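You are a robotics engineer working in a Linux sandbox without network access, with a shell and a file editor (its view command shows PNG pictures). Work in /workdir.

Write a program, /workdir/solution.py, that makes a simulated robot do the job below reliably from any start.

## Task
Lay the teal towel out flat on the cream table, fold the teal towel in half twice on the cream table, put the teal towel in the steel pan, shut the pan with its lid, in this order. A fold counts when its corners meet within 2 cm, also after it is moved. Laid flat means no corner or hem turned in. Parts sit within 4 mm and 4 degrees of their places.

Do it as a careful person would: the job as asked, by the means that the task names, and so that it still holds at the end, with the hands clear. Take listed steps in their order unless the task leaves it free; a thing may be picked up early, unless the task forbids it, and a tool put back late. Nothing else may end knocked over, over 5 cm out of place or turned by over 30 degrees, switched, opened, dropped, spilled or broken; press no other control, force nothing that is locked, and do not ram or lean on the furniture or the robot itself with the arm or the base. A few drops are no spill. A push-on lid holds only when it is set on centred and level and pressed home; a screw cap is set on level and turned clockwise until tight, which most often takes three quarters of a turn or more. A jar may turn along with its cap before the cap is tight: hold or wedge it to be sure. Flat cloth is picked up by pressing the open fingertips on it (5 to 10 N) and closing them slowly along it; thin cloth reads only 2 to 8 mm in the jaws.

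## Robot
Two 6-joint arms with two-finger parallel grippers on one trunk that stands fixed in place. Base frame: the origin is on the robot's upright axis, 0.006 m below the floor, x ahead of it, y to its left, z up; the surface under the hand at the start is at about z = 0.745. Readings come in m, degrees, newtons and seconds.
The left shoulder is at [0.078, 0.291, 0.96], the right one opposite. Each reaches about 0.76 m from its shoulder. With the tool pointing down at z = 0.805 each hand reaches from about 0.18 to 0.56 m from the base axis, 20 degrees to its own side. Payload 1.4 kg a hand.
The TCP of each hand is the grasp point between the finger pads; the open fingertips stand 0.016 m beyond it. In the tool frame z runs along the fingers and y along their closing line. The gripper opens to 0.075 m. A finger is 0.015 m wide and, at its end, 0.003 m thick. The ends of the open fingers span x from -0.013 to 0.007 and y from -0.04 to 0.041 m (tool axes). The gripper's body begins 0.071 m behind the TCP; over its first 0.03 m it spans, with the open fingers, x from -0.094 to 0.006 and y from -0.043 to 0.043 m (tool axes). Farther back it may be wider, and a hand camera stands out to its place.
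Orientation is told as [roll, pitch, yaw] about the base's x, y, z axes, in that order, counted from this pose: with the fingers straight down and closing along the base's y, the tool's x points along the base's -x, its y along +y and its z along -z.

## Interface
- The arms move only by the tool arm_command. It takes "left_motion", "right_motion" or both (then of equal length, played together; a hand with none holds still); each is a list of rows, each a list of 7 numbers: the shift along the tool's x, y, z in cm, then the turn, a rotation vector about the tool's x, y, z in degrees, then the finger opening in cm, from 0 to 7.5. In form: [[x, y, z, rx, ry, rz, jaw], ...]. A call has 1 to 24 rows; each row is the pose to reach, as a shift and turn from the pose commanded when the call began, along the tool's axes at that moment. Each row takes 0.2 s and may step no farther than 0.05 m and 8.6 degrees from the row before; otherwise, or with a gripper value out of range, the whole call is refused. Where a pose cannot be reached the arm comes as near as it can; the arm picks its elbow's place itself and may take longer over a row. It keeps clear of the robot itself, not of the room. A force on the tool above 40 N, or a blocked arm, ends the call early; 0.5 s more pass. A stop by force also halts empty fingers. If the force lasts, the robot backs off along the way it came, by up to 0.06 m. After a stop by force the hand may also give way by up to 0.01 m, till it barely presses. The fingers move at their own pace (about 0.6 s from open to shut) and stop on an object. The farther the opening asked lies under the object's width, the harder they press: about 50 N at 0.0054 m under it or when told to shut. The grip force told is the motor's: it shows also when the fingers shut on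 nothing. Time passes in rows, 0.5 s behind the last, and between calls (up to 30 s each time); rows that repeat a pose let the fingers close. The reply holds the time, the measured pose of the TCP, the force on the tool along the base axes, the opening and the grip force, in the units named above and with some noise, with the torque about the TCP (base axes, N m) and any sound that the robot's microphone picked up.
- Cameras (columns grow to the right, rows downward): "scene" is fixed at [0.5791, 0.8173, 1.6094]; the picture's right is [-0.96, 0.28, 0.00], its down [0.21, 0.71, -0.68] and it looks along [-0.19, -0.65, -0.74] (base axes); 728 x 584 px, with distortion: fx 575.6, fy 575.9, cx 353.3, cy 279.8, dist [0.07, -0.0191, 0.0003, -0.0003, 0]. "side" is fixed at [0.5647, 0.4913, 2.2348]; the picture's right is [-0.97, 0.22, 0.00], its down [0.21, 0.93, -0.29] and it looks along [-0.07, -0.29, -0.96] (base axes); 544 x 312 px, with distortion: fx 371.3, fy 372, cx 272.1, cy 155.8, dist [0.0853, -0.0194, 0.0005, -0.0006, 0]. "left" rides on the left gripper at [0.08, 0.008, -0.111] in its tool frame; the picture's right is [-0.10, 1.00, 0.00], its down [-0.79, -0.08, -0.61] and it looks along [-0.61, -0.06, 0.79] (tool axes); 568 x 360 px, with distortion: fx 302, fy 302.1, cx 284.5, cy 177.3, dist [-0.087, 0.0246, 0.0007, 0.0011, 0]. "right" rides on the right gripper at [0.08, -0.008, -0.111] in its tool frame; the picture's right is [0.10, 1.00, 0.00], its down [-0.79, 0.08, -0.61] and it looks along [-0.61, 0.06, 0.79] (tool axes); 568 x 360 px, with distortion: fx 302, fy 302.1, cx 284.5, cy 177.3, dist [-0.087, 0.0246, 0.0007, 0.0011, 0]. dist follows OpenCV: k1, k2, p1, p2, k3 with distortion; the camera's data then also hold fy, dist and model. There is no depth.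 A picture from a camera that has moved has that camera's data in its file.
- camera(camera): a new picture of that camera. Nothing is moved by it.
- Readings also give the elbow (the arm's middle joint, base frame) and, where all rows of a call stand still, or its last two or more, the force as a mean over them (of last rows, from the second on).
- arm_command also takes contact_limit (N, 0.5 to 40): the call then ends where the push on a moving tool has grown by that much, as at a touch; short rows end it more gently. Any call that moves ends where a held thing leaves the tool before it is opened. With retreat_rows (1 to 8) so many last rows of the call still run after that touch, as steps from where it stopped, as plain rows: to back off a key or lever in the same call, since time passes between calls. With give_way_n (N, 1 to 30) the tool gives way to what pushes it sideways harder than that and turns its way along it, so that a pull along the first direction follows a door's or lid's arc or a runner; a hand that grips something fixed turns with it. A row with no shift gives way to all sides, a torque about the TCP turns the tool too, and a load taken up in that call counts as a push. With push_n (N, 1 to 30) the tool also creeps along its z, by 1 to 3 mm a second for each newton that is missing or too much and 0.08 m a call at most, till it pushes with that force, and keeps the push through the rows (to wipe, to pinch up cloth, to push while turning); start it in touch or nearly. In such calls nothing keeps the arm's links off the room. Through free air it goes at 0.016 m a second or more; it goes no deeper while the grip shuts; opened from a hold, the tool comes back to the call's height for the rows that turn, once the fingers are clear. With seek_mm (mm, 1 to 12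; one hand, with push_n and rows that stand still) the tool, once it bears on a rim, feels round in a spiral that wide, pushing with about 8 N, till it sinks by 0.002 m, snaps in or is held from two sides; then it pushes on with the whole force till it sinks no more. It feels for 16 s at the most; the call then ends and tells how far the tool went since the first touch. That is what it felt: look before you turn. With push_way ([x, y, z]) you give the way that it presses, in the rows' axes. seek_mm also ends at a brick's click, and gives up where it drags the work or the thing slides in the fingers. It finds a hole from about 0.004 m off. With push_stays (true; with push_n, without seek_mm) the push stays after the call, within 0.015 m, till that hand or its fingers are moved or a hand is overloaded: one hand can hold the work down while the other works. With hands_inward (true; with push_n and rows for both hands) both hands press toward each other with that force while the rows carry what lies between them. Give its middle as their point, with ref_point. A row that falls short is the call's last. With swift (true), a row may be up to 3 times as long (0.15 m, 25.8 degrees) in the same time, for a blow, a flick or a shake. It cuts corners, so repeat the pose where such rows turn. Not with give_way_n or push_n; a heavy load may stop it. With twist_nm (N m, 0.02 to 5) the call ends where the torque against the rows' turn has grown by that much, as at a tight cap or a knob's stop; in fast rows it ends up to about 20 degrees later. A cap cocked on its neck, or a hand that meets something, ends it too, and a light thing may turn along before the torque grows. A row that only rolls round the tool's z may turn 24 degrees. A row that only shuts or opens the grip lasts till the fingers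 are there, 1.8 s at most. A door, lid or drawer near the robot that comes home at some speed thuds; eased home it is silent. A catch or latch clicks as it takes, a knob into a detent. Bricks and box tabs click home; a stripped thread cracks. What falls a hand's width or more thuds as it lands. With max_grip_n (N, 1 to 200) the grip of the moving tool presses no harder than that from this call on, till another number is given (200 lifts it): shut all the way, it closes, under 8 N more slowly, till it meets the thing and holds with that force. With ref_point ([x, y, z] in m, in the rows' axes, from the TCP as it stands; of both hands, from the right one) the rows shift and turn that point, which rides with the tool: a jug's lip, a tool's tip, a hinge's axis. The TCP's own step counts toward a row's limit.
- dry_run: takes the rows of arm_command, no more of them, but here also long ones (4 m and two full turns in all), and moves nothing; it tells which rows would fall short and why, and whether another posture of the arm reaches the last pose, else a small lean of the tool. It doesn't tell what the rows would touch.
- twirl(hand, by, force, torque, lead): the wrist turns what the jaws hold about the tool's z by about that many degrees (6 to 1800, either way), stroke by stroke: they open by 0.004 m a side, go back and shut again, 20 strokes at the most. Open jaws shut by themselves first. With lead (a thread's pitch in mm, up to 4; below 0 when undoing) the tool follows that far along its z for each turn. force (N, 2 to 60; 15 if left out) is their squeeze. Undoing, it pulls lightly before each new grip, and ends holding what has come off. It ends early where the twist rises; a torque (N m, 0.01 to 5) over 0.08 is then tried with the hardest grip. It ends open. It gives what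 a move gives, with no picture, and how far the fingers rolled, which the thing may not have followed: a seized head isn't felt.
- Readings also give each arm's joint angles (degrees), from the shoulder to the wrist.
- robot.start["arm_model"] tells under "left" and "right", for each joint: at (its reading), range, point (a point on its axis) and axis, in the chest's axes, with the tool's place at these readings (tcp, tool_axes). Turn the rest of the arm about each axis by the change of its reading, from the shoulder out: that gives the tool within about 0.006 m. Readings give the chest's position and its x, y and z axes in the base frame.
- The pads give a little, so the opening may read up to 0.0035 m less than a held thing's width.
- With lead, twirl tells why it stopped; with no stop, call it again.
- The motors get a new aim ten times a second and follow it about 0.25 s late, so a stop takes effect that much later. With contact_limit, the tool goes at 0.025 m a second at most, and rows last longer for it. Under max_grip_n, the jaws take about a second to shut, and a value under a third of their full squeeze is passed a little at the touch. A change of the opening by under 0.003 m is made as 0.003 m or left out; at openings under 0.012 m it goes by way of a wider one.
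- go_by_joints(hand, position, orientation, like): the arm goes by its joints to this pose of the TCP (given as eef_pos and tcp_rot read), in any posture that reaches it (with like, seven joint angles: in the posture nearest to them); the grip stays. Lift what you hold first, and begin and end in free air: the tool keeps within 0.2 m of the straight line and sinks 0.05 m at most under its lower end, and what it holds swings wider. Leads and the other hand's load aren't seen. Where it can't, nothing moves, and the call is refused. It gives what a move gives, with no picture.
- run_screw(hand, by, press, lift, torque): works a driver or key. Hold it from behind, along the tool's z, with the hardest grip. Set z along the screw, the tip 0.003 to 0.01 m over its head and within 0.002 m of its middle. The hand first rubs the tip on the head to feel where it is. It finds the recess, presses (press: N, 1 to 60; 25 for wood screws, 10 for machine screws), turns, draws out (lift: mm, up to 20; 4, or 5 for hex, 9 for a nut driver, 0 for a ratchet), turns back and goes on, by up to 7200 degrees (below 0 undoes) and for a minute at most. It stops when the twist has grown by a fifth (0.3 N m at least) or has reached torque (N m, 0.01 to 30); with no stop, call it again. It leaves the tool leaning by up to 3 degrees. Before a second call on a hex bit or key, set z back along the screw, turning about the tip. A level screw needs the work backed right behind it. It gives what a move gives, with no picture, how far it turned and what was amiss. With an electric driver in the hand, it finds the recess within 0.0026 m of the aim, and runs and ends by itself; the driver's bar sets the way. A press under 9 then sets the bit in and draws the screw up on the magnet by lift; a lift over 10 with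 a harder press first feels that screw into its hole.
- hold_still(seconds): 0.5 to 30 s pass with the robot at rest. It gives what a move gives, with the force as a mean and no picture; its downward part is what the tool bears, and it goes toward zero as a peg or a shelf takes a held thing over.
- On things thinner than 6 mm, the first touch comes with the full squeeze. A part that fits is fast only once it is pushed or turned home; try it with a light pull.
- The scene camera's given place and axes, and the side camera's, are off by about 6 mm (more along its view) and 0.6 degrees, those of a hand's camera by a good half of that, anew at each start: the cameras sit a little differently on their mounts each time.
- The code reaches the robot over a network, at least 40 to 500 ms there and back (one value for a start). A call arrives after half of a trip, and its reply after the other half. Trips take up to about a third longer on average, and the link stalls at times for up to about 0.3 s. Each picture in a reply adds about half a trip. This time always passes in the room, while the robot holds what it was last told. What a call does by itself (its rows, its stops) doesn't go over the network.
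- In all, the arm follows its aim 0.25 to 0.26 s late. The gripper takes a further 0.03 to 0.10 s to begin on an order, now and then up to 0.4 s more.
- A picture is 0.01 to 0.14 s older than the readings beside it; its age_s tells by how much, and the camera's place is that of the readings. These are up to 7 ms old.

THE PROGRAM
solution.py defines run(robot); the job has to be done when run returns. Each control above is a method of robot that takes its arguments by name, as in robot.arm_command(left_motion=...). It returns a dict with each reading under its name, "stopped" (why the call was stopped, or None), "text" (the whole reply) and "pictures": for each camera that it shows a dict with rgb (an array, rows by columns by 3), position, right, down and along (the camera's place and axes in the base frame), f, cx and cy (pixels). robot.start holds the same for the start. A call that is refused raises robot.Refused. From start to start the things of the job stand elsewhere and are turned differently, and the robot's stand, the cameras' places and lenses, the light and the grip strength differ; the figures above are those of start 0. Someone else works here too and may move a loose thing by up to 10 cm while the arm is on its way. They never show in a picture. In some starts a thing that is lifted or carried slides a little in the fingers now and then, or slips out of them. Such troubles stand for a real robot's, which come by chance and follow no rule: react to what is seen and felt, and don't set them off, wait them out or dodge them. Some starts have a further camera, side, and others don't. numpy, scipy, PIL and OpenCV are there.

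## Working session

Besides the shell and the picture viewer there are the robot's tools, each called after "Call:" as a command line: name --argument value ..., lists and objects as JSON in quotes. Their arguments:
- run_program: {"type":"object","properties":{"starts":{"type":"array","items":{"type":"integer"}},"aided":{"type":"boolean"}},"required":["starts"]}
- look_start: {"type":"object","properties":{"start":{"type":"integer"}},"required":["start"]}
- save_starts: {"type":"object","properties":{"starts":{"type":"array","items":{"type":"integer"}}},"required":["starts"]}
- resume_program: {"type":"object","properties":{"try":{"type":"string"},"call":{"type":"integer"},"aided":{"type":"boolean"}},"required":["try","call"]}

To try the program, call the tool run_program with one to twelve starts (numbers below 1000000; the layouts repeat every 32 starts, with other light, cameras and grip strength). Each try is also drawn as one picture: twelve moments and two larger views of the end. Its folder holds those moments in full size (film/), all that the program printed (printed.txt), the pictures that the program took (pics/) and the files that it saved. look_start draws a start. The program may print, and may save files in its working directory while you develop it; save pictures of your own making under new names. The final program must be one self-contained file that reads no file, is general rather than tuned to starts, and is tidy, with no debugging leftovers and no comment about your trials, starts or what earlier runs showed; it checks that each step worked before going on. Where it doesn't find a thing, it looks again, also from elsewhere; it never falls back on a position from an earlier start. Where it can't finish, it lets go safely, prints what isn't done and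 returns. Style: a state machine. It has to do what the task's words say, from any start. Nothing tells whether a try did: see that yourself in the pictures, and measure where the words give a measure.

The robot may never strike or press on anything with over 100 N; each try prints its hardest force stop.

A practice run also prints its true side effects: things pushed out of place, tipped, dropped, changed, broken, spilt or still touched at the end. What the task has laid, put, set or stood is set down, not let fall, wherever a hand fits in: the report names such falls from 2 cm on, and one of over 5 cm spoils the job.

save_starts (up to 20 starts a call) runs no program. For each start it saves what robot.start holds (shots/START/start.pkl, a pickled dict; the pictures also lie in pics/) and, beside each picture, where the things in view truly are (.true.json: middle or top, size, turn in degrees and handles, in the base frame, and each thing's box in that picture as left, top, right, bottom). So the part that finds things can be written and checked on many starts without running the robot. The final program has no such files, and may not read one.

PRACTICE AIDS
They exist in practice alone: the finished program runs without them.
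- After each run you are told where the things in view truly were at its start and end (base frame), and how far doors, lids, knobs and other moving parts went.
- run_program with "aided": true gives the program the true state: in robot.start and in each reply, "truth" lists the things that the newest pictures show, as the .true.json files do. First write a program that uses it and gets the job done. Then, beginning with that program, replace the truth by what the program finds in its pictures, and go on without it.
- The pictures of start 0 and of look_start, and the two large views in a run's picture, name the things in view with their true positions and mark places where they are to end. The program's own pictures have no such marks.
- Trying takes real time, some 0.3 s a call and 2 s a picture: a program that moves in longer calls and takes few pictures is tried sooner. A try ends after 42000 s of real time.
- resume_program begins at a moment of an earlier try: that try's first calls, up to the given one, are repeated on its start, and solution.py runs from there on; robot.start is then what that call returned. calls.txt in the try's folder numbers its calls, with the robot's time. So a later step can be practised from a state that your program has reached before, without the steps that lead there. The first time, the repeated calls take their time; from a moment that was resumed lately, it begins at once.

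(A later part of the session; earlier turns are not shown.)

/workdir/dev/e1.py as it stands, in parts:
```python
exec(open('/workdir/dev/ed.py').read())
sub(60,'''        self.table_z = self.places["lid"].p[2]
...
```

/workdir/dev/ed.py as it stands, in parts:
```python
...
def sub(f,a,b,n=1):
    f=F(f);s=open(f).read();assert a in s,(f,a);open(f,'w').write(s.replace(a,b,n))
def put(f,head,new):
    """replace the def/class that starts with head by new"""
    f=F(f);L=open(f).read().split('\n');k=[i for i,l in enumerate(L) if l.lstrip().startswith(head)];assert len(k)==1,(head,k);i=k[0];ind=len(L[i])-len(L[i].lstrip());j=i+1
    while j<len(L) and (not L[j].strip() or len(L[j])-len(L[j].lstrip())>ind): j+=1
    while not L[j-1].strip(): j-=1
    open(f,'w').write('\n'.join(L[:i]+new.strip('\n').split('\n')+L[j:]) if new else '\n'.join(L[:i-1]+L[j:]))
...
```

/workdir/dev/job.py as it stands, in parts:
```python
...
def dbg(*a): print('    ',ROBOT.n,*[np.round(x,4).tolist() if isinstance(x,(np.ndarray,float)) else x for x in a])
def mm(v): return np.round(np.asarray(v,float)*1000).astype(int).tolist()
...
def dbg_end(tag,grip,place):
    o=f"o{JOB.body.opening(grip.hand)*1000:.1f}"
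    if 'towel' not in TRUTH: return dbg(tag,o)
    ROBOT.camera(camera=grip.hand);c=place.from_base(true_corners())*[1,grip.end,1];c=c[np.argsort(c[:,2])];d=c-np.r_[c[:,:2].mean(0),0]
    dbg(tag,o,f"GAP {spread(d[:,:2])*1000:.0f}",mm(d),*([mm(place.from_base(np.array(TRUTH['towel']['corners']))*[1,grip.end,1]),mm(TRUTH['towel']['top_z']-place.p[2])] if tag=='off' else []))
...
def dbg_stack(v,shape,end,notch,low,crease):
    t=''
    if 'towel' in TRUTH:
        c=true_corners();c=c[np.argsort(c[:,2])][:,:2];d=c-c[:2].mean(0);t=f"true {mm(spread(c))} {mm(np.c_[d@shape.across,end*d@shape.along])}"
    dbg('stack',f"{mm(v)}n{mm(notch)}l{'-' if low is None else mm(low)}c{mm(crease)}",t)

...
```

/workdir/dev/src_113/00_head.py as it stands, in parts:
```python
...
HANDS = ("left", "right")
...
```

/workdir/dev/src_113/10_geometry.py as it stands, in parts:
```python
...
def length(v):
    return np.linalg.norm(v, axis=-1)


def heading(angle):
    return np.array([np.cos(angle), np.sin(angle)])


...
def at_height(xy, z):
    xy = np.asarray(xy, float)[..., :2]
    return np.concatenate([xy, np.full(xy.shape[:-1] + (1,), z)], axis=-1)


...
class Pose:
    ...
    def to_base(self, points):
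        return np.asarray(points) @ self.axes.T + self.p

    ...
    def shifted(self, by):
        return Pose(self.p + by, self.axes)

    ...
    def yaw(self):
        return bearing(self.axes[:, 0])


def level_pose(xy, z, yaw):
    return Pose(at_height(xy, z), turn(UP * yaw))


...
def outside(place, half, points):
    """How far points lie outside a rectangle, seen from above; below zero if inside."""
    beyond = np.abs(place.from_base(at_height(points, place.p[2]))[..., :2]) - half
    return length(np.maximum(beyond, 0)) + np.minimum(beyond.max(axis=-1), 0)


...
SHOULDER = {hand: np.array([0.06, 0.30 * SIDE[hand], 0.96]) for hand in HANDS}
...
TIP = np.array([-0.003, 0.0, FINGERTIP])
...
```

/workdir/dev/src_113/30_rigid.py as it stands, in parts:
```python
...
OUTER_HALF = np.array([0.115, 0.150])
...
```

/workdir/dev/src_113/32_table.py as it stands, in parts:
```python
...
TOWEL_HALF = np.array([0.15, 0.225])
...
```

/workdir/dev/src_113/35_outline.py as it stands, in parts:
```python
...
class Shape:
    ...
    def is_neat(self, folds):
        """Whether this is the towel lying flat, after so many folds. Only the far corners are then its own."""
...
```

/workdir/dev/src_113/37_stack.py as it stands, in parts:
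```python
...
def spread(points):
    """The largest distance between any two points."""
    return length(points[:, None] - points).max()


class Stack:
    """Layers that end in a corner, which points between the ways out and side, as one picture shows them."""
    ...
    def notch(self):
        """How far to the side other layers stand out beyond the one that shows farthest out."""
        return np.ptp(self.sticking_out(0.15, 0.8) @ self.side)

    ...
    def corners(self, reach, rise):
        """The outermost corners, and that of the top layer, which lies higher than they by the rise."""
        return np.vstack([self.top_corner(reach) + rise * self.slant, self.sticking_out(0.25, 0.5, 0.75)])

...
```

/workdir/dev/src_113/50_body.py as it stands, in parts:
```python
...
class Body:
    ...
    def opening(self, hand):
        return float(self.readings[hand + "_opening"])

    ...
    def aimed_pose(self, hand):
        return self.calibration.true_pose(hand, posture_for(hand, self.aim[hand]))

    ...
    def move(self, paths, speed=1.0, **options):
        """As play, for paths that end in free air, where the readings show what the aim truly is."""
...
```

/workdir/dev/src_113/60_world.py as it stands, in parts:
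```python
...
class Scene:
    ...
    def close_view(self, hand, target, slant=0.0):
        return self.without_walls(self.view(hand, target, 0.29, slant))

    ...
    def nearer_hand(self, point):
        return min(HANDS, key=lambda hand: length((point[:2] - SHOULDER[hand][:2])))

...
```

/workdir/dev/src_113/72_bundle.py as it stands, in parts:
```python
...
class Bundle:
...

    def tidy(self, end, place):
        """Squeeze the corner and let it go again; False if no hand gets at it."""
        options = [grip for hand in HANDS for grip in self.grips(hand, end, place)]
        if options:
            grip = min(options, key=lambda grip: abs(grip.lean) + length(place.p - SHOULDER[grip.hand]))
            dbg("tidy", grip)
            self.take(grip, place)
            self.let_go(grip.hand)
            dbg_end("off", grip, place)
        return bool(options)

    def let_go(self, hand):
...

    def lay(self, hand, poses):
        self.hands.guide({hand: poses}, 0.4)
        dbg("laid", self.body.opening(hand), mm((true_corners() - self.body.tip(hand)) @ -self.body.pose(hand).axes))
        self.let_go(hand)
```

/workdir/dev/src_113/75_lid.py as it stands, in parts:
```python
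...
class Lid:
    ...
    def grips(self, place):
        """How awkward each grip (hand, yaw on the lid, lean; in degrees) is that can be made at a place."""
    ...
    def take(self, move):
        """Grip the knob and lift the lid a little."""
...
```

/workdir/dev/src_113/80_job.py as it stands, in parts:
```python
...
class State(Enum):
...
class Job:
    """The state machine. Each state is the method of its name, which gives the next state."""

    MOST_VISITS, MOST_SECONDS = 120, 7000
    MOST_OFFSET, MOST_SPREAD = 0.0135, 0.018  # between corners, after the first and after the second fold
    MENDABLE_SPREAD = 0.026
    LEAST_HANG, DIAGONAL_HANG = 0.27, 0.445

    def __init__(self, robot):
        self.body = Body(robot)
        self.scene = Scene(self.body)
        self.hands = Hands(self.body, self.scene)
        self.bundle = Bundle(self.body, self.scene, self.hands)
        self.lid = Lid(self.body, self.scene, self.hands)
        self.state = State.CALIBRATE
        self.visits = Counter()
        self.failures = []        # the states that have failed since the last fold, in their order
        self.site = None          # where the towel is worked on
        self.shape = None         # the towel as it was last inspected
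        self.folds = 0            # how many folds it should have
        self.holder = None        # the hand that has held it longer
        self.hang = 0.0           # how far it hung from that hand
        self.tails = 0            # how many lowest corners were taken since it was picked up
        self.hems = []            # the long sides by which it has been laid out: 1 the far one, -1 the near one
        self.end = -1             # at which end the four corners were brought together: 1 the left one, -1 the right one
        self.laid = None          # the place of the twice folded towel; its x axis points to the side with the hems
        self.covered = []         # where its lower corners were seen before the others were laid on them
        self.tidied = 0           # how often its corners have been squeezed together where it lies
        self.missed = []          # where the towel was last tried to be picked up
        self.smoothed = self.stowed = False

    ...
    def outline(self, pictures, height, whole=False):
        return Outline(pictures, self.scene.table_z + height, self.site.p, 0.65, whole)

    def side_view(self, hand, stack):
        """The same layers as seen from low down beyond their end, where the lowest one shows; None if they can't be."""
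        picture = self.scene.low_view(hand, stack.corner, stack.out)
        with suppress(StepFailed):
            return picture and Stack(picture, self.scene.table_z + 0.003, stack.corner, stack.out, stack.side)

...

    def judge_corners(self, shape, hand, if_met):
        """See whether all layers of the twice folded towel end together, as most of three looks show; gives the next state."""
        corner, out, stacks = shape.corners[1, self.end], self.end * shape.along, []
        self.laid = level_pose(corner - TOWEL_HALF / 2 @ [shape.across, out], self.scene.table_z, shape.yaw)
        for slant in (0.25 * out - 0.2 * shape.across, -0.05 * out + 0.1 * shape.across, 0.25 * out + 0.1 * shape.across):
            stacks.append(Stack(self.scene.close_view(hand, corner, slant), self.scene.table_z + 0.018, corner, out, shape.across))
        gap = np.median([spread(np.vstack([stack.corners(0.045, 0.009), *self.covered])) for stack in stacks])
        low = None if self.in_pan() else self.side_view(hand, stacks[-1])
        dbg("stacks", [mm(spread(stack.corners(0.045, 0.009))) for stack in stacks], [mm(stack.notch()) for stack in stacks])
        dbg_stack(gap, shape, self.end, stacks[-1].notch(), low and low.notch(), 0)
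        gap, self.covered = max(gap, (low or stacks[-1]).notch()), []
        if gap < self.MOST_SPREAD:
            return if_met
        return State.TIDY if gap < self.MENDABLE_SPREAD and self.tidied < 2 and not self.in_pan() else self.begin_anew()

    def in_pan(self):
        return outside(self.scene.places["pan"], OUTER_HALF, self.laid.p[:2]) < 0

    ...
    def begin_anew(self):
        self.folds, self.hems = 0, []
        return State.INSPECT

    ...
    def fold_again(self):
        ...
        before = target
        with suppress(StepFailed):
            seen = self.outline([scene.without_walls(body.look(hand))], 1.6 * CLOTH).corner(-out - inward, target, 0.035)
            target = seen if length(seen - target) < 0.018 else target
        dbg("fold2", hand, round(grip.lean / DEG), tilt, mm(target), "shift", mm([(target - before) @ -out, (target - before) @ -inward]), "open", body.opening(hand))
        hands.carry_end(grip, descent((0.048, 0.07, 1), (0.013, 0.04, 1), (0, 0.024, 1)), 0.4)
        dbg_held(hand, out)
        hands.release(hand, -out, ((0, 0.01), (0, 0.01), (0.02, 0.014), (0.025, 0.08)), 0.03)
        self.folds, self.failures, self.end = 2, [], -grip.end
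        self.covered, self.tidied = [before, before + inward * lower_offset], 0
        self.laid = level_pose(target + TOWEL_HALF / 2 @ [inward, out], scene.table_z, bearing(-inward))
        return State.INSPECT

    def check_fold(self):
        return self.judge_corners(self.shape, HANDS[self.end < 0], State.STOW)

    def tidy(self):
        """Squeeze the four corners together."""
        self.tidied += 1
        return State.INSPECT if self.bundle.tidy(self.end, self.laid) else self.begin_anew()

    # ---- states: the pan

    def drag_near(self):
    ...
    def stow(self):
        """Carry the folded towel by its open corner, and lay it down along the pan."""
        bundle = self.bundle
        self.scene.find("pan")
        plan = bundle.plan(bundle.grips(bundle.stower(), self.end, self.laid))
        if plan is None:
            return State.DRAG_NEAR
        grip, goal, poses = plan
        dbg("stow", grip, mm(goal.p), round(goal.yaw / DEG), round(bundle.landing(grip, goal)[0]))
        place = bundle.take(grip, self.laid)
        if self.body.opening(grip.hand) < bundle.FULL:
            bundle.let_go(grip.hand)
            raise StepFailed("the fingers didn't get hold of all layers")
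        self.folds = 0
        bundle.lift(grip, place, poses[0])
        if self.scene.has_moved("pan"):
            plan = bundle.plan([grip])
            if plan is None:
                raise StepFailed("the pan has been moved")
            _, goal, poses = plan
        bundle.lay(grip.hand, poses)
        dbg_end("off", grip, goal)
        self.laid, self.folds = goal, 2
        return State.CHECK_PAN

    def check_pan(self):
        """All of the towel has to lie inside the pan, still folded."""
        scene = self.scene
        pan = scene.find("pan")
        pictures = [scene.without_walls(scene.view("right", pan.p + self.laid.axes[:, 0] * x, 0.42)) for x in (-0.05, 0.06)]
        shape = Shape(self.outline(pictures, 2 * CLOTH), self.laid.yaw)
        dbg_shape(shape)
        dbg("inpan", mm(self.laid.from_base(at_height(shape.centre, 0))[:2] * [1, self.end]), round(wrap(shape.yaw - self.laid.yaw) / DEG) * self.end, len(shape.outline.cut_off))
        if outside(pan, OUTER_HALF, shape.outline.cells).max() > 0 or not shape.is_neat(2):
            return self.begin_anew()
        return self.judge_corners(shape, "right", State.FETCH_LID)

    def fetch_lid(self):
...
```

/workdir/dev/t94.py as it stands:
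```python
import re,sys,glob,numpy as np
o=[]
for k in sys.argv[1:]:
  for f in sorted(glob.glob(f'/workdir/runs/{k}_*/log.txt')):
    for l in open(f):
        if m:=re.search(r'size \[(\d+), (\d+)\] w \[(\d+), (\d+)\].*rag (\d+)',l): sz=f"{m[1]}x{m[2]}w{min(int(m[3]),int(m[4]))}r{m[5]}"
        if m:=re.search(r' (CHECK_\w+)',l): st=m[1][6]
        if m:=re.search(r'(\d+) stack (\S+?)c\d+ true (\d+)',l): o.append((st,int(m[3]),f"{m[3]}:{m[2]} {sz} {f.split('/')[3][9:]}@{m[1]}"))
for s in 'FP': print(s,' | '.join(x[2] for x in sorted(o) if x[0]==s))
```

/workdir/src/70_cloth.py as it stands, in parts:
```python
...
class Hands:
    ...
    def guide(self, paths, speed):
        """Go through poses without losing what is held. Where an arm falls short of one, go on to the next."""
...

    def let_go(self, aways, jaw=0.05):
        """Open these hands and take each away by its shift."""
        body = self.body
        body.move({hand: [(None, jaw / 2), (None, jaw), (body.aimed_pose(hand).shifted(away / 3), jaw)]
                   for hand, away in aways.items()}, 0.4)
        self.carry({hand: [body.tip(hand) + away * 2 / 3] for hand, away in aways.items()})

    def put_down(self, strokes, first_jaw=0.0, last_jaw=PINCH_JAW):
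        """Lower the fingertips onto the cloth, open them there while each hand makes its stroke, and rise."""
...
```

```bash
cd /workdir && python3 - <<'E'
exec(open('dev/ed.py').read())
put(72,'def let_go(','''
    def let_go(self, grip):
        """Open the fingers, and pat down the ridge that they have made."""
        body, hand = self.body, grip.hand
        self.hands.put_down({hand: np.zeros(2)}, 0.015, self.RELEASE_JAW)
        over = body.aimed_pose(hand)
        pat = over.shifted(at_height(-0.008 * grip.facing * heading(body.yaw(hand)), self.scene.table_z + 0.012 - over.to_base(TIP)[2]))
        body.move({hand: [(pose, 0.02) for pose in (over, over, pat, pat, pat, over)]}, 0.3)
''')
sub(72,"            self.let_go(grip.hand)\n","            self.let_go(grip)\n")
put(72,'def lay(','''
    def lay(self, grip, poses):
        self.hands.guide({grip.hand: poses}, 0.4)
        dbg("laid", self.body.opening(grip.hand))
        self.let_go(grip)
''')
sub(80,"bundle.let_go(grip.hand)","bundle.let_go(grip)")
sub(80,"bundle.lay(grip.hand, poses)","bundle.lay(grip, poses)")
put(80,'def judge_corners(','''
    def corner_spread(self, shape):
        """How far apart the four corners of the twice folded towel are, as most of three looks from above show."""
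        corner, out, stacks = shape.corners[1, self.end], self.end * shape.along, []
        self.laid = level_pose(corner - TOWEL_HALF / 2 @ [shape.across, out], self.scene.table_z, shape.yaw)
        hand, tilt = self.scene.nearer_hand(corner), 0.0 if self.in_pan() else 0.15
        for slant in (tilt * out - 0.12 * shape.across, -0.05 * out, tilt * out + 0.1 * shape.across):
            stacks.append(Stack(self.scene.close_view(hand, corner, slant), self.scene.table_z + 0.014, corner, out, shape.across))
        gap = np.median([spread(np.vstack([stack.corners(0.045, 0.01), *self.covered.get(hand, [])])) for stack in stacks])
        low = None if self.in_pan() else self.side_view(HANDS[self.end < 0], stacks[-1])
        dbg("stacks", [mm(spread(stack.corners(0.045, 0.01))) for stack in stacks], [mm(stack.notch()) for stack in stacks], [mm(length(stack.slant) / 10) for stack in stacks])
        dbg_stack(gap, shape, self.end, stacks[-1].notch(), low and low.notch(), 0)
        self.covered = {}
        return max(gap, (low or stacks[-1]).notch())
''')
sub(80,"""    MOST_OFFSET, MOST_SPREAD = 0.0135, 0.018  # between corners, after the first and after the second fold
    MENDABLE_SPREAD = 0.026
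""","""    MOST_OFFSET = 0.0135  # between two corners, after the first fold
    NEAT_SPREAD, MOST_SPREAD, MENDABLE_SPREAD = 0.013, 0.0195, 0.03  # between all four, after the second
""")
sub(80,"self.covered = []         # where its lower corners were seen before","self.covered = {}         # where each hand saw its lower corners before")
sub(80,"self.covered, self.tidied = [before, before + inward * lower_offset], 0","self.covered = {name: [seen, seen + inward * lower_offset] for name, seen in ((other, before), (hand, target))}")
sub(80,"self.folds, self.failures, self.end = 2, [], -grip.end","self.folds, self.failures, self.end, self.tidied = 2, [], -grip.end, 0")
put(80,'def check_fold(','''
    def check_fold(self):
        gap = self.corner_spread(self.shape)
        if self.NEAT_SPREAD + 0.001 * self.tidied < gap < self.MENDABLE_SPREAD and self.tidied < 3:
            return State.TIDY
        return State.STOW if gap < self.MOST_SPREAD else self.begin_anew()
''')
put(80,'def tidy(','''
    def tidy(self):
        """Squeeze the four corners together."""
        self.tidied += 1
        self.bundle.tidy(self.end, self.laid)
        return State.INSPECT
''')
put(72,'def tidy(','''
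    def tidy(self, end, place):
        """Squeeze the corner and let it go again, if a hand gets at it."""
        options = [grip for hand in HANDS for grip in self.grips(hand, end, place)]
        if options:
            grip = min(options, key=lambda grip: abs(grip.lean) + length(place.p - SHOULDER[grip.hand]))
            dbg("tidy", grip)
            self.take(grip, place)
            self.let_go(grip)
            dbg_end("off", grip, place)
''')
sub(80,"""        if outside(pan, OUTER_HALF, shape.outline.cells).max() > 0 or not shape.is_neat(2):
            return self.begin_anew()
        return self.judge_corners(shape, "right", State.FETCH_LID)
""","""        if outside(pan, OUTER_HALF, shape.outline.cells).max() < 0 and shape.is_neat(2) and self.corner_spread(shape) < self.MOST_SPREAD:
            return State.FETCH_LID
        return self.begin_anew()
""")
E
cat > dev/var.py <<'E'
MAX_T=1700
def after(job,name,nxt):
    global MAX_T
    if name=='fold_once' and ROBOT.t<1600: MAX_T=max(MAX_T,ROBOT.t+500)
    if nxt is State.FETCH_LID and not job.stowed: MAX_T=max(MAX_T,ROBOT.t+350)
    if nxt is State.GRAB and ROBOT.t>1350: MAX_T=0
    return nxt
E
dev/build.sh dev/var.py dev/job.py; cat src/75_lid.py
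```

```text
built
undefined set() set() unused {'VARIANT'}


# ---------------------------------------------------------------- handling the lid

@dataclass
class LidMove:
    """One hand takes the lid by its knob with this grip and sets it down at the goal."""
    cost: float
    hand: str
    grip: Pose
    goal: Pose


class Lid:
    """Moving the lid about the table and onto the pan."""

    KNOB_HEIGHT, LIP_HEIGHT, LOW, HIGH = 0.032, 0.008, 0.023, 0.085
    KNOB_WIDTHS = (0.022, 0.036)

    def __init__(self, body, scene, hands):
        self.body, self.scene, self.hands = body, scene, hands
        self.held = None        # the lid's pose in the hand
        self.taken_from = None  # where it lay when it was picked up

    def knob_pose(self, place, yaw, lean):
        return Pose(place.p + UP * self.KNOB_HEIGHT, tool_axes(place.yaw + yaw * DEG, lean * DEG))

    def grips(self, place):
        """How awkward each grip (hand, yaw on the lid, lean; in degrees) is that can be made at a place."""
        found = {}
        for hand, yaw, lean in itertools.product(HANDS, range(0, 360, 15), range(0, 49, 8)):
            pose = self.knob_pose(place, yaw, lean)
            if (all(self.body.reaches(hand, pose.shifted(UP * rise), 5 * DEG) for rise in (-0.01, 0.04))
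                    and self.scene.gap_to_things(pose, JAW_OPEN, ["pan"]) > 0.008):
                sway, roll = np.abs(posture_for(hand, pose)[4:])
                found[hand, yaw, lean] = lean * DEG + 0.5 * sway + 0.1 * roll
        return found

    def plan(self, place, goal, here, there):
        """The easiest move between two places with these grips; a half turn of the lid makes no difference."""
        moves = [(cost + there[hand, (yaw + flip) % 360, lean] + 0.1 * abs(wrap(goal.yaw + flip * DEG - place.yaw)),
                  hand, yaw, lean, flip)
                 for (hand, yaw, lean), cost in here.items() for flip in (0, 180) if (hand, (yaw + flip) % 360, lean) in there]
        if not moves:
            return None
        cost, hand, yaw, lean, flip = min(moves)
        return LidMove(cost, hand, self.knob_pose(place, yaw, lean), level_pose(goal.p, goal.p[2], goal.yaw + flip * DEG))

    def plan_parking(self, site, towel):
        """A move that takes the lid away from the site; None if it is as well placed as it can be."""
        scene, lid = self.scene, self.scene.places["lid"]
        centre, size, angle = cv2.minAreaRect((1000 * towel.cells).astype(np.float32))
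        heap = (level_pose(np.array(centre) / 1000, 0, angle * DEG), np.array(size) / 2000)

        def costs(centres, twist):
            rim = centres[:, None] + border((0, 0), lid.yaw + twist, OUTER_HALF)
            to_site, to_edge = outside(site, TOWEL_HALF, rim).min(axis=1), -outside(scene.table, TABLE_HALF, rim).max(axis=1)
            lacks = [(4, 0.025 - to_site), (1, 0.11 - to_site), (1.5, 0.015 - to_edge), (10, -0.04 - to_edge),
                     (0.05, length(centres - lid.p[:2])), (0.3, length(centres - SHOULDER["left"][:2]) - 0.43)]
            free = np.minimum(outside(*heap, rim), outside(scene.places["pan"], OUTER_HALF, rim)).min(axis=1) > 0.01
            return sum(weight * np.maximum(lack, 0) for weight, lack in lacks) + 0.02 * abs(twist), free

        grid = plan_grid(SHOULDER["left"], 0, 0.64, 0.015).reshape(-1, 2)
        grid = grid[(length(grid - SHOULDER["left"][:2]) < 0.62) & (outside(scene.table, TABLE_HALF, grid) < -0.07)]
        options = []
        for twist in np.arange(-90, 90, 7.5) * DEG:
            cost, free = costs(grid, twist)
            options += [(value, *point, twist) for value, point in zip(cost[free], grid[free])]
        as_it_is, here = costs(lid.p[None, :2], 0.0)[0][0], self.grips(lid)
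        for cost, x, y, twist in sorted(options)[:160:4]:
            if cost > as_it_is - 0.035:
                break
            goal = level_pose((x, y), scene.table_z, lid.yaw + twist)
            move = self.plan(lid, goal, here, self.grips(goal))
            if move:
                return move
        return None

    def seat(self):
        """Where the lid is when it shuts the pan."""
        return self.scene.places["pan"].shifted(UP * (FRAMES["pan"].height - self.LIP_HEIGHT))

    def plan_to_pan(self):
        lid = self.scene.places["lid"]
        return self.plan(lid, self.seat(), self.grips(lid), self.grips(self.seat()))

    def plan_relay(self):
        """A move to between the hands, which leaves the lid turned as the next move wants it."""
        scene, lid, seat = self.scene, self.scene.places["lid"], self.seat()
        centres = plan_grid((0.45, 0.05), 0, 0.3, 0.01).reshape(-1, 2)
        here, on_pan = self.grips(lid), self.grips(seat)
        options = []
        for yaw in seat.yaw + np.arange(0, 180, 15) * DEG:
            rim = centres[:, None] + border((0, 0), yaw, OUTER_HALF)
            free = centres[(outside(seat, OUTER_HALF, centres) > 0.21) & (centres[:, 0] > 0.36)
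                           & (outside(scene.table, TABLE_HALF, rim).max(axis=1) < 0)]
            goal = level_pose(free[length(free - [0.3, -0.02]).argmin()], scene.table_z, yaw)
            there = self.grips(goal)
            first, second = self.plan(lid, goal, here, there), self.plan(goal, seat, there, on_pan)
            if first:
                options.append((first.cost + 3 * (second.cost if second else 10), first))
        if not options:
            raise StepFailed("the lid is out of reach")
        return min(options, key=lambda option: option[0])[1]

    def look_from_above(self, hand, grip, name, place):
        """A thing's place as seen from just above a grip on it, where the arm errs as it will at the grip."""
        body, known = self.body, self.scene.places[name]
        above = body.reaching_pose(hand, grip.to_base(TIP) + UP * 0.1, grip.axes)
        body.travel({hand: posture_for(hand, above), OTHER[hand]: rest_posture(OTHER[hand], 40 * DEG)}, JAW_OPEN)
        if not self.scene.locate(name, [body.look(hand)]):
            self.scene.find(name)
            body.go_to(hand, above)
        seen = self.scene.places[name]
        if length(seen.p - known.p) > 0.02:
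            raise StepFailed(f"the {name} has been moved")
        return level_pose(seen.p, place.p[2], place.yaw + wrap(seen.yaw - place.yaw, np.pi))

    def grasp(self, hand, grip):
        body = self.body
        body.sink(hand, grip, 0.065, (0.045, 0.025, 0.01, 0.0))
        body.play({hand: [(None, 0.035), (None, 0.0), (None, 0.0)]}, max_grip_n=50)
        if not self.KNOB_WIDTHS[0] < body.opening(hand) < self.KNOB_WIDTHS[1]:
            self.release(hand)
            raise StepFailed("the fingers missed the lid's knob")

    def take(self, move):
        """Grip the knob and lift the lid a little."""
        body, hand, known = self.body, move.hand, self.scene.places["lid"]
        lid = self.look_from_above(hand, move.grip, "lid", known)
        self.grasp(hand, move.grip.shifted(lid.p - known.p))
        self.held, self.taken_from = body.pose(hand).inverse() @ lid, lid
        self.held.p[1] = 0.0
        self.hands.guide({hand: [body.aimed_pose(hand).shifted(UP * self.LOW)]}, 0.3)

    def check_hold(self, hand):
        """See by the hand's camera whether the lid has turned in the fingers."""
        picture, pose = self.body.look(hand), self.body.pose(hand)
        guess = pose @ self.held
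        fits = [refine_place([picture], "lid", guess @ level_pose((0, 0), 0, twist * DEG), (14, 8, 4, 3), free=True)
                for twist in (0, -7, 7)]
        place, share = max(fits, key=lambda fit: fit[1])
        dbg_lid("in_hand", place, share, guess)
        if share > self.scene.LIKELY:
            self.held = self.held @ level_pose((0, 0), 0, wrap(place.yaw - guess.yaw))

    def swing(self, hand, goal, height):
        """Carry the lid level to over the goal, at that height over the table."""
        body, grip = self.body, self.held.inverse()
        start = body.aimed_pose(hand) @ self.held
        ends = [posture_for(hand, place @ grip) for place in (start, goal)]
        rough = (ends[1][0] - ends[1][5]) - (ends[0][0] - ends[0][5])
        twist = rough + wrap(goal.yaw - start.yaw - rough)
        poses = []
        for share in np.linspace(0, 1, 12):
            pose = level_pose(start.p + share * (goal.p - start.p), self.scene.table_z + height, start.yaw + share * twist) @ grip
            outward = unit(at_height(pose.p - SHOULDER[hand], 0))
            detours = (pose.shifted(outward * way) for way in sorted(np.arange(-0.1, 0.2, 0.01), key=abs))
            poses.append(next((p for p in detours if body.reaches(hand, p)), pose))
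        self.hands.guide({hand: poses}, 0.5)

    def release(self, hand):
        self.open_gently(hand)
        self.rise(hand)

    def open_gently(self, hand):
        self.body.play({hand: [(None, self.body.opening(hand) + 0.006), (None, 0.06), (None, 0.06)]})

    def rise(self, hand):
        for way in (0.05, 0.06):
            pose = self.body.aimed_pose(hand)
            self.body.move({hand: [(self.body.reaching_pose(hand, pose.to_base(TIP) + UP * way, pose.axes), None)]}, 0.4)

    def set_down(self, hand, goal, height):
        self.swing(hand, goal, height)
        self.scene.places["lid"] = goal
        self.body.play({hand: [(goal.shifted(-0.003 * UP) @ self.held.inverse(), None)]}, 0.15)
        self.release(hand)

    def shift(self, move):
        """Move the lid to another place on the table."""
        self.take(move)
        self.set_down(move.hand, move.goal, self.LOW)

    def put_back(self, hand):
        if self.held is not None:
            self.set_down(hand, self.taken_from, self.HIGH)

    def lies_on_table(self):
        """Whether the lid is seen beside the pan, near its last place."""
        scene, centre = self.scene, self.scene.places["lid"].p
        if not scene.locate("lid", [scene.view(scene.nearer_hand(centre), centre, 0.45)]):
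            return False
        lid = scene.places["lid"]
        return outside(scene.places["pan"], OUTER_HALF, border(lid.p, lid.yaw, OUTER_HALF)).min() > -0.01

    def knob_over_pan(self):
        """The knob's place if the lid lies on the pan or leans on it, else None."""
        pan = self.scene.places["pan"]
        pictures = self.scene.tour("right", [(self.seat().p, 3)]) + [self.scene.view("right", pan.p, 0.45)]
        knob = find_knob(pictures, pan.p, pan.p[2] + np.arange(0.03, 0.115, 0.005))
        return knob if knob is not None and knob[2] > pan.p[2] + 0.048 else None

    def take_off(self, knob, spot):
        """Take a lid that lies askew to this spot of the table, which sets it level."""
        body, hand = self.body, "right"
        grip = body.reaching_pose(hand, knob - 0.018 * UP, tool_axes(bearing(knob - SHOULDER[hand])))
        body.go_to(hand, grip.shifted(0.1 * UP), JAW_OPEN)
        self.grasp(hand, grip)
        self.held, self.taken_from = None, None
        high = self.scene.table_z + 0.15
        self.hands.carry({hand: [at_height(knob, high), at_height(spot, high), at_height(spot, self.scene.table_z + 0.014)]}, 0.3)
        self.scene.places["lid"] = level_pose(spot, self.scene.table_z, 0)
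        self.release(hand)

    def bear_down(self, hand, force, strokes):
        """Push the lid down through strokes (x, y, twist); gives the height at which it ends."""
        pose = self.body.aimed_pose(hand)
        rows = [(pose @ self.held @ level_pose((x, y), 0, twist) @ self.held.inverse(), None) for x, y, twist in strokes]
        self.body.play({hand: rows}, 0.1, push_n=force, push_way=(-pose.axes[2]).tolist())
        if not self.body.holds(hand):
            raise StepFailed("the lid slipped out of the fingers")
        return self.body.pose(hand).p[2]

    def rest(self, hand, place):
        """Set the lid on the pan's rim, over that place; gives the height at which it rests."""
        self.body.sink(hand, place @ self.held.inverse(), None, self.LIP_HEIGHT + np.array([0.012, 0.004, -0.004]))
        return self.bear_down(hand, 3, [(0, 0, 0)] * 7)

    def slide_home(self, hand, seat, way, on_rim):
        """From short of its seat, rub the lid sideways until its lip sinks between the long walls; then slide it along."""
        self.hands.ease_off(hand, on_rim + 0.012)
        sunk = on_rim - self.rest(hand, seat @ level_pose((0, -way * 0.016), 0, 0))
        for beat in (3, 4, 5, 6):
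            if sunk < 0.003 or beat == 3:
                sunk = on_rim - self.bear_down(hand, 3, [((0.011 + 0.002 * beat) * np.sin(phase), 0, beat * DEG * np.sin(beat * phase))
                                                         for phase in np.arange(1, 17) * np.pi / 8])
                dbg_rel("rub", sunk, seat)
        deep_steps = 0
        for step in range(12):
            if deep_steps < 4:
                sunk = on_rim - self.bear_down(hand, 3, [(0.002 * (-1) ** step, way * 0.002, 0), (0, way * 0.004, 0)])
                deep_steps += sunk > 0.0063
        dbg_rel("slid", sunk, seat)
        strain = (self.body.aimed_pose(hand).p - self.body.pose(hand).p) @ seat.axes
        self.bear_down(hand, 15, [(*-strain[:2], 0)] * 6)
        self.bear_down(hand, 3, [(0, 0, 0)] * 6)

    def feel_glass(self, hand, grip):
        """Let go of the knob and press the fingertips on the glass around it; gives the height at which they stop.

        With the knob in the fingers, the play in the joints blurs this height too much.
        """
        body, jaw = self.body, 0.06
        self.open_gently(hand)
        self.hands.ease_off(hand, grip.p[2] + 0.03, jaw)
        body.sink(hand, grip, jaw, (0.04, 0.02, 0.008, -0.004))
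        body.play({hand: [(None, jaw)] * 12}, push_n=8, push_way=(-grip.axes[2]).tolist())
        height = body.pose(hand).p[2]
        self.hands.ease_off(hand, grip.p[2] + 0.045, jaw)
        return height

    def shut(self, move):
        """Rest the lid askew on the pan to feel its height there, then work it in until it is lower by its lip."""
        body, hand = self.body, move.hand
        seat = self.look_from_above(hand, move.goal @ self.scene.places["lid"].inverse() @ move.grip, "pan", move.goal)
        self.take(move)
        if self.scene.has_moved("pan"):
            raise StepFailed("the pan has been moved")
        self.swing(hand, seat, self.HIGH)
        askew = max((seat @ level_pose((0, 0), 0, twist * DEG) for twist in (-12, 12)),
                    key=lambda place: slack(posture_for(hand, place @ self.held.inverse())))
        on_rim, probe = self.rest(hand, askew), seat @ self.held.inverse()
        grip = Pose(body.pose(hand).p, (askew @ self.held.inverse()).axes)
        glass = self.feel_glass(hand, Pose(at_height(grip.p, probe.p[2] + self.LIP_HEIGHT), probe.axes))
        dbg_rel("glass", glass - self.scene.table_z, seat)
        for way in (1, -1, 1, -1):
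            self.grasp(hand, grip)
            self.check_hold(hand)
            self.slide_home(hand, seat, way, on_rim)
            grip = Pose(at_height(body.pose(hand).p, probe.p[2]), (seat @ self.held.inverse()).axes)
            sunk = glass - self.feel_glass(hand, Pose(grip.p, probe.axes))
            dbg_rel("felt", sunk, seat)
            if 0.006 < sunk < 0.012:
                self.rise(hand)
                return
        self.grasp(hand, grip)
        raise StepFailed("the lid didn't sink into the pan")
```

Call:
run_program --starts '[78,79,80,81,82,83,84,85,86,87,73,89]' --aided true

```text
start 78: the program ran to its end; ended at 1418 s after 868 calls; force stops 0; side effects: none; picture: runs/115_start78/film.png
truly, at the start (base frame, m): teal towel middle [0.532, 0.026, 0.768], its own corners [[0.613, 0.097, 0.751], [0.549, -0.054, 0.749], [0.578, 0.008, 0.804], [0.413, 0.112, 0.749]], 26% lying open; cream table top [0.637, 0.024, 0.746], turned -87.0 degrees; steel pan top [0.669, -0.333, 0.75], turned 59.0 degrees; steel pan middle [0.669, -0.333, 0.776], turned 59.0 degrees; clear pan lid middle [0.563, 0.357, 0.766], turned -147.0 degrees
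truly, at the end (base frame, m): teal towel middle [0.497, 0.1, 0.763], its own corners [[0.531, 0.214, 0.749], [0.462, 0.036, 0.749], [0.43, -0.056, 0.749], [0.383, 0.155, 0.749]], 33% lying open; cream table top [0.637, 0.024, 0.746], turned -87.0 degrees; steel pan top [0.669, -0.333, 0.75], turned 59.0 degrees; steel pan middle [0.669, -0.333, 0.776], turned 59.0 degrees; clear pan lid middle [0.427, 0.524, 0.766], turned -87.0 degrees

start 79: the program ran to its end; ended at 1375 s after 783 calls; force stops 1, the hardest at 40 N; side effects: none; picture: runs/115_start79/film.png
truly, at the start (base frame, m): teal towel middle [0.437, -0.016, 0.752], its own corners [[0.534, 0.037, 0.736], [0.455, -0.087, 0.743], [0.46, -0.044, 0.788], [0.341, 0.098, 0.733]], 27% lying open; cream table top [0.465, -0.042, 0.73], turned -95.0 degrees; steel pan top [0.446, -0.356, 0.734], turned -63.0 degrees; steel pan middle [0.446, -0.356, 0.76], turned -63.0 degrees; clear pan lid middle [0.381, 0.319, 0.75], turned -24.0 degrees
truly, at the end (base frame, m): teal towel middle [0.407, 0.187, 0.743], its own corners [[0.474, 0.072, 0.747], [0.475, 0.082, 0.739], [0.468, 0.081, 0.733], [0.467, 0.086, 0.753]], 26% lying open; cream table top [0.465, -0.042, 0.73], turned -95.0 degrees; steel pan top [0.446, -0.356, 0.734], turned -63.0 degrees; steel pan middle [0.446, -0.356, 0.76], turned -63.0 degrees; clear pan lid middle [0.323, 0.482, 0.75], turned 84.0 degrees

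start 80: the program ran to its end; ended at 1020 s after 545 calls; force stops 2, the hardest at 40 N; side effects: none; picture: runs/115_start80/film.png
truly, at the start (base frame, m): teal towel middle [0.424, -0.038, 0.763], its own corners [[0.522, -0.009, 0.744], [0.395, -0.115, 0.743], [0.477, -0.102, 0.76], [0.356, 0.097, 0.743]], 25% lying open; cream table top [0.504, -0.022, 0.74], turned -89.0 degrees; steel pan top [0.384, -0.343, 0.744], turned 87.0 degrees; steel pan middle [0.384, -0.343, 0.77], turned 87.0 degrees; clear pan lid middle [0.496, 0.428, 0.76], turned -89.0 degrees
truly, at the end (base frame, m): teal towel middle [0.37, -0.347, 0.756], its own corners [[0.256, -0.413, 0.758], [0.258, -0.416, 0.753], [0.264, -0.413, 0.747], [0.273, -0.42, 0.764]], 26% lying open; cream table top [0.504, -0.022, 0.74], turned -89.0 degrees; steel pan top [0.382, -0.35, 0.744], turned 89.0 degrees; steel pan middle [0.382, -0.35, 0.77], turned 89.0 degrees; clear pan lid middle [0.381, -0.348, 0.812], turned -91.0 degrees

start 81: the program ran to its end; ended at 1871 s after 984 calls; force stops 0; side effects: none; picture: runs/115_start81/film.png
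truly, at the start (base frame, m): teal towel middle [0.447, 0.029, 0.77], its own corners [[0.547, 0.065, 0.752], [0.446, -0.044, 0.757], [0.499, -0.02, 0.784], [0.365, 0.157, 0.75]], 26% lying open; cream table top [0.481, -0.008, 0.747], turned -99.0 degrees; steel pan top [0.423, -0.362, 0.751], turned -43.0 degrees; steel pan middle [0.423, -0.362, 0.777], turned -43.0 degrees; clear pan lid middle [0.577, 0.355, 0.767], turned -15.0 degrees
truly, at the end (base frame, m): teal towel middle [0.406, 0.193, 0.761], its own corners [[0.455, 0.078, 0.75], [0.446, 0.082, 0.768], [0.447, 0.07, 0.761], [0.467, 0.075, 0.756]], 25% lying open; cream table top [0.481, -0.008, 0.747], turned -99.0 degrees; steel pan top [0.423, -0.362, 0.751], turned -43.0 degrees; steel pan middle [0.423, -0.362, 0.777], turned -43.0 degrees; clear pan lid middle [0.465, 0.514, 0.767], turned -98.0 degrees

start 82: the program ran to its end; ended at 1546 s after 808 calls; force stops 1, the hardest at 40 N; side effects: none; picture: runs/115_start82/film.png
truly, at the start (base frame, m): teal towel middle [0.374, -0.101, 0.768], its own corners [[0.48, -0.064, 0.752], [0.379, -0.18, 0.758], [0.397, -0.125, 0.805], [0.293, 0.019, 0.749]], 27% lying open; cream table top [0.498, -0.192, 0.746], turned -102.0 degrees; steel pan top [0.407, -0.546, 0.75], turned -73.0 degrees; steel pan middle [0.407, -0.546, 0.776], turned -73.0 degrees; clear pan lid middle [0.463, 0.158, 0.766], turned 169.0 degrees
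truly, at the end (base frame, m): teal towel middle [0.415, -0.551, 0.763], its own corners [[0.536, -0.575, 0.76], [0.542, -0.583, 0.765], [0.533, -0.573, 0.775], [0.535, -0.578, 0.753]], 26% lying open; cream table top [0.498, -0.192, 0.746], turned -102.0 degrees; steel pan top [0.406, -0.551, 0.75], turned -72.0 degrees; steel pan middle [0.406, -0.551, 0.776], turned -72.0 degrees; clear pan lid middle [0.405, -0.553, 0.818], turned -72.0 degrees

start 83: the program ran to its end; ended at 912 s after 535 calls; force stops 0; side effects: none; picture: runs/115_start83/film.png
truly, at the start (base frame, m): teal towel middle [0.554, 0.051, 0.76], its own corners [[0.626, 0.132, 0.744], [0.586, -0.028, 0.741], [0.608, 0.03, 0.787], [0.424, 0.121, 0.741]], 26% lying open; cream table top [0.609, 0.058, 0.738], turned -92.0 degrees; steel pan top [0.54, -0.322, 0.742], turned -108.0 degrees; steel pan middle [0.54, -0.322, 0.768], turned -108.0 degrees; clear pan lid middle [0.523, 0.428, 0.758], turned -3.0 degrees
truly, at the end (base frame, m): teal towel middle [0.54, -0.319, 0.754], its own corners [[0.416, -0.357, 0.756], [0.417, -0.356, 0.748], [0.427, -0.361, 0.745], [0.425, -0.365, 0.762]], 26% lying open; cream table top [0.609, 0.058, 0.738], turned -92.0 degrees; steel pan top [0.552, -0.325, 0.742], turned -106.0 degrees; steel pan middle [0.552, -0.325, 0.768], turned -106.0 degrees; clear pan lid middle [0.553, -0.324, 0.81], turned 74.0 degrees

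start 84: the program ran to its end; ended at 1565 s after 943 calls; force stops 0; side effects: none; picture: runs/115_start84/film.png
truly, at the start (base frame, m): teal towel middle [0.373, 0.063, 0.752], its own corners [[0.44, 0.149, 0.736], [0.406, -0.012, 0.733], [0.422, 0.055, 0.789], [0.24, 0.125, 0.733]], 26% lying open; cream table top [0.477, 0.082, 0.73], turned -76.0 degrees; steel pan top [0.566, -0.218, 0.734], turned -179.0 degrees; steel pan middle [0.566, -0.218, 0.76], turned -179.0 degrees; clear pan lid middle [0.321, 0.413, 0.75], turned 166.0 degrees
truly, at the end (base frame, m): teal towel middle [0.575, -0.205, 0.747], its own corners [[0.508, -0.11, 0.761], [0.5, -0.101, 0.737], [0.505, -0.102, 0.744], [0.495, -0.101, 0.747]], 27% lying open; cream table top [0.477, 0.082, 0.73], turned -76.0 degrees; steel pan top [0.567, -0.209, 0.734], turned -177.0 degrees; steel pan middle [0.567, -0.209, 0.76], turned -177.0 degrees; clear pan lid middle [0.569, -0.207, 0.802], turned 3.0 degrees

start 85: the program ran to its end; ended at 1711 s after 1095 calls; force stops 0; side effects: none; picture: runs/115_start85/film.png
truly, at the start (base frame, m): teal towel middle [0.375, -0.329, 0.76], its own corners [[0.482, -0.347, 0.743], [0.324, -0.393, 0.741], [0.391, -0.377, 0.796], [0.366, -0.183, 0.741]], 26% lying open; cream table top [0.44, -0.412, 0.738], turned -138.0 degrees; steel pan top [0.119, -0.654, 0.742], turned 73.0 degrees; steel pan middle [0.119, -0.654, 0.768], turned 73.0 degrees; clear pan lid middle [0.648, -0.107, 0.758], turned 59.0 degrees
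truly, at the end (base frame, m): teal towel middle [0.375, -0.329, 0.76], its own corners [[0.482, -0.347, 0.743], [0.324, -0.393, 0.741], [0.391, -0.377, 0.796], [0.366, -0.183, 0.741]], 26% lying open; cream table top [0.44, -0.412, 0.738], turned -138.0 degrees; steel pan top [0.119, -0.654, 0.742], turned 73.0 degrees; steel pan middle [0.119, -0.654, 0.768], turned 73.0 degrees; clear pan lid middle [0.634, 0.111, 0.758], turned 42.0 degrees

start 86: the program ran to its end; ended at 1754 s after 1013 calls; force stops 3, the hardest at 40 N; side effects: none; picture: runs/115_start86/film.png
truly, at the start (base frame, m): teal towel middle [0.382, -0.055, 0.765], its own corners [[0.438, 0.035, 0.747], [0.421, -0.129, 0.746], [0.436, -0.069, 0.8], [0.243, 0.002, 0.746]], 27% lying open; cream table top [0.531, -0.041, 0.743], turned -84.0 degrees; steel pan top [0.553, -0.374, 0.747], turned 149.0 degrees; steel pan middle [0.553, -0.374, 0.773], turned 149.0 degrees; clear pan lid middle [0.56, 0.263, 0.763], turned 95.0 degrees
truly, at the end (base frame, m): teal towel middle [0.563, -0.362, 0.761], its own corners [[0.673, -0.3, 0.767], [0.657, -0.299, 0.75], [0.67, -0.297, 0.754], [0.683, -0.3, 0.757]], 26% lying open; cream table top [0.531, -0.041, 0.743], turned -84.0 degrees; steel pan top [0.554, -0.378, 0.747], turned 150.0 degrees; steel pan middle [0.554, -0.378, 0.773], turned 150.0 degrees; clear pan lid middle [0.555, -0.378, 0.815], turned 150.0 degrees

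start 87: the program ran to its end; ended at 1762 s after 992 calls; force stops 0; side effects: none; picture: runs/115_start87/film.png
truly, at the start (base frame, m): teal towel middle [0.31, -0.004, 0.762], its own corners [[0.375, 0.079, 0.745], [0.34, -0.083, 0.744], [0.366, -0.021, 0.793], [0.176, 0.063, 0.744]], 26% lying open; cream table top [0.473, -0.051, 0.741], turned -90.0 degrees; steel pan top [0.37, -0.416, 0.745], turned -87.0 degrees; steel pan middle [0.37, -0.416, 0.771], turned -87.0 degrees; clear pan lid middle [0.46, 0.363, 0.761], turned 90.0 degrees
truly, at the end (base frame, m): teal towel middle [0.367, -0.419, 0.757], its own corners [[0.259, -0.501, 0.758], [0.273, -0.505, 0.75], [0.271, -0.495, 0.748], [0.276, -0.498, 0.769]], 26% lying open; cream table top [0.473, -0.051, 0.741], turned -90.0 degrees; steel pan top [0.367, -0.422, 0.745], turned -86.0 degrees; steel pan middle [0.367, -0.422, 0.771], turned -86.0 degrees; clear pan lid middle [0.365, -0.421, 0.813], turned 94.0 degrees

start 73: the program ran to its end; ended at 3 s after 2 calls; force stops 0; side effects: none; picture: runs/115_start73/film.png
truly, at the start (base frame, m): teal towel middle [0.303, -0.24, 0.761], its own corners [[0.405, -0.224, 0.742], [0.269, -0.318, 0.742], [0.343, -0.305, 0.775], [0.249, -0.098, 0.742]], 25% lying open; cream table top [0.392, -0.294, 0.739], turned -138.0 degrees; steel pan top [0.095, -0.549, 0.743], turned -156.0 degrees; steel pan middle [0.095, -0.549, 0.769], turned -156.0 degrees; clear pan lid middle [0.614, 0.031, 0.759], turned 129.0 degrees
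truly, at the end (base frame, m): teal towel middle [0.303, -0.24, 0.761], its own corners [[0.405, -0.224, 0.742], [0.269, -0.318, 0.742], [0.343, -0.305, 0.775], [0.249, -0.098, 0.742]], 25% lying open; cream table top [0.392, -0.294, 0.739], turned -138.0 degrees; steel pan top [0.095, -0.549, 0.743], turned -156.0 degrees; steel pan middle [0.095, -0.549, 0.769], turned -156.0 degrees; clear pan lid middle [0.614, 0.031, 0.759], turned 129.0 degrees
o_base(balls[:, :3])), balls[:, 3], box)
               for name in names for box in SOLIDS[name])
  File "solution.py", line 1180, in <genexpr>
    return min(box_gap(self.places[name].from_base(pose.to_base(balls[:, :3])), balls[:, 3], box)
                       ~~~~~~~~~~~^^^^^^
KeyError: 'lid'

start 89: the program ran to its end; ended at 1371 s after 696 calls; force stops 0; side effects: none; picture: runs/115_start89/film.png
truly, at the start (base frame, m): teal towel middle [0.34, 0.313, 0.772], its own corners [[0.427, 0.368, 0.754], [0.335, 0.225, 0.752], [0.412, 0.258, 0.767], [0.233, 0.418, 0.752]], 25% lying open; cream table top [0.473, 0.337, 0.749], turned -76.0 degrees; steel pan top [0.468, -0.051, 0.753], turned -113.0 degrees; steel pan middle [0.468, -0.051, 0.779], turned -113.0 degrees; clear pan lid middle [0.347, 0.722, 0.769], turned -178.0 degrees
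truly, at the end (base frame, m): teal towel middle [0.388, 0.399, 0.763], its own corners [[0.292, 0.19, 0.752], [0.349, 0.519, 0.756], [0.38, 0.552, 0.752], [0.427, 0.214, 0.752]], 40% lying open; cream table top [0.473, 0.337, 0.749], turned -76.0 degrees; steel pan top [0.469, -0.051, 0.753], turned -114.0 degrees; steel pan middle [0.469, -0.051, 0.779], turned -114.0 degrees; clear pan lid middle [0.181, 0.776, 0.769], turned 105.0 degrees
```

```bash
cd /workdir && python3 dev/brief.py 115; python3 dev/t94.py 115
```

```text
73: cal !1:travel KeyError: 'lid'
F 8:13n1l3 150x230w138r10 78@371 | 8:14n0l1 149x230w138r11 78@349 | 8:8n3l0 150x229w137r10 78@327 | 9:15n5l4 149x235w132r12 78@261 | 10:14n6l8 153x230w139r5 83@320 | 11:16n4l7 150x233w140r12 78@292 | 11:9n0l5 152x238w141r7 86@448 | 12:10n0l1 148x224w140r5 82@644 | 12:10n4l6 153x235w141r6 86@405 | 12:12n4l- 153x227w140r7 83@299 | 13:12n4l5 155x231w141r10 83@391 | 13:15n5l2 154x221w142r8 81@314 | 13:18n3l5 154x232w141r6 79@371 | 13:19n1l6 154x228w143r5 81@279 | 14:14n8l6 154x227w141r9 80@377 | 14:16n1l- 153x231w139r8 83@272 | 14:16n2l8 154x226w142r10 80@345 | 14:17n4l10 151x236w141r8 87@764 | 14:18n6l5 154x232w138r10 83@355 | 15:13n3l6 151x230w142r10 80@401 | 15:16n6l8 157x235w142r7 86@364 | 15:17n3l5 152x231w139r8 79@404 | 15:19n4l11 153x232w142r9 81@883 | 15:22n1l2 155x221w142r7 81@345 | 16:12n7l- 152x228w139r7 78@610 | 16:13n6l- 152x228w138r7 78@629 | 16:14n5l12 150x233w135r9 87@851 | 16:14n6l- 152x228w139r7 78@648 | 16:15n1l11 152x230w135r8 87@827 | 16:17n10l5 152x226w138r9 81@914 | 16:17n1l10 152x238w142r6 86@296 | 16:17n5l3 150x228w140r3 82@259 | 17:14n5l9 152x228w141r8 87@796 | 17:16n0l1 149x237w137r8 84@676 | 17:16n6l1 154x231w139r9 79@470 | 17:18n2l11 153x231w142r9 80@314 | 17:18n7l8 153x237w142r6 86@330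 | 17:20n2l10 155x237w144r11 86@735 | 17:20n4l1 154x234w141r8 79@494 | 17:21n1l6 152x241w140r10 86@261 | 18:13n1l1 152x226w136r8 84@707 | 18:14n2l16 156x241w143r15 86@769 | 18:15n3l4 153x228w141r7 81@404 | 18:16n3l4 154x228w137r7 81@380 | 18:18n0l3 154x228w136r10 84@734 | 18:19n8l10 149x240w138r8 78@581 | 18:22n12l1 160x228w137r15 84@765 | 18:6n6l- 150x221w135r6 82@287 | 19:12n3l12 156x232w142r9 86@878 | 19:14n2l16 157x239w144r14 86@844 | 19:18n12l7 161x228w140r14 84@796 | 19:19n5l2 153x231w139r8 79@435 | 19:24n11l7 150x233w139r7 87@416 | 20:15n1l12 154x242w142r17 86@803 | 20:25n18l3 153x226w132r11 87@480 | 22:23n17l12 154x229w139r11 81@978 | 22:24n19l7 153x228w135r11 87@448 | 23:14n4l2 154x240w134r12 84@430 | 23:15n15l2 153x229w136r14 84@461 | 23:20n11l12 153x229w140r10 81@946 | 23:23n18l3 153x225w134r11 87@512
P 12:13n6l- 156x231w144r7 83@430 | 13:14n3l- 154x234w140r9 82@682 | 15:18n2l- 156x226w144r7 84@836 | 17:18n6l- 156x236w134r12 87@889 | 18:18n3l- 155x232w136r10 80@438 | 26:8n1l- 158x235w134r13 86@916 | 29:34n18l- 157x240w140r12 82@325 | 32:32n1l- 156x227w141r13 81@443Traceback (most recent call last):
  File "/workdir/dev/brief.py", line 14, in <module>
    elif ' took ' in l:o[-1]+='o%.1f'%(1000*float(l.split()[-1]))
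                                            ~~~~~^^^^^^^^^^^^^^^
ValueError: could not convert string to float: 'True'
```

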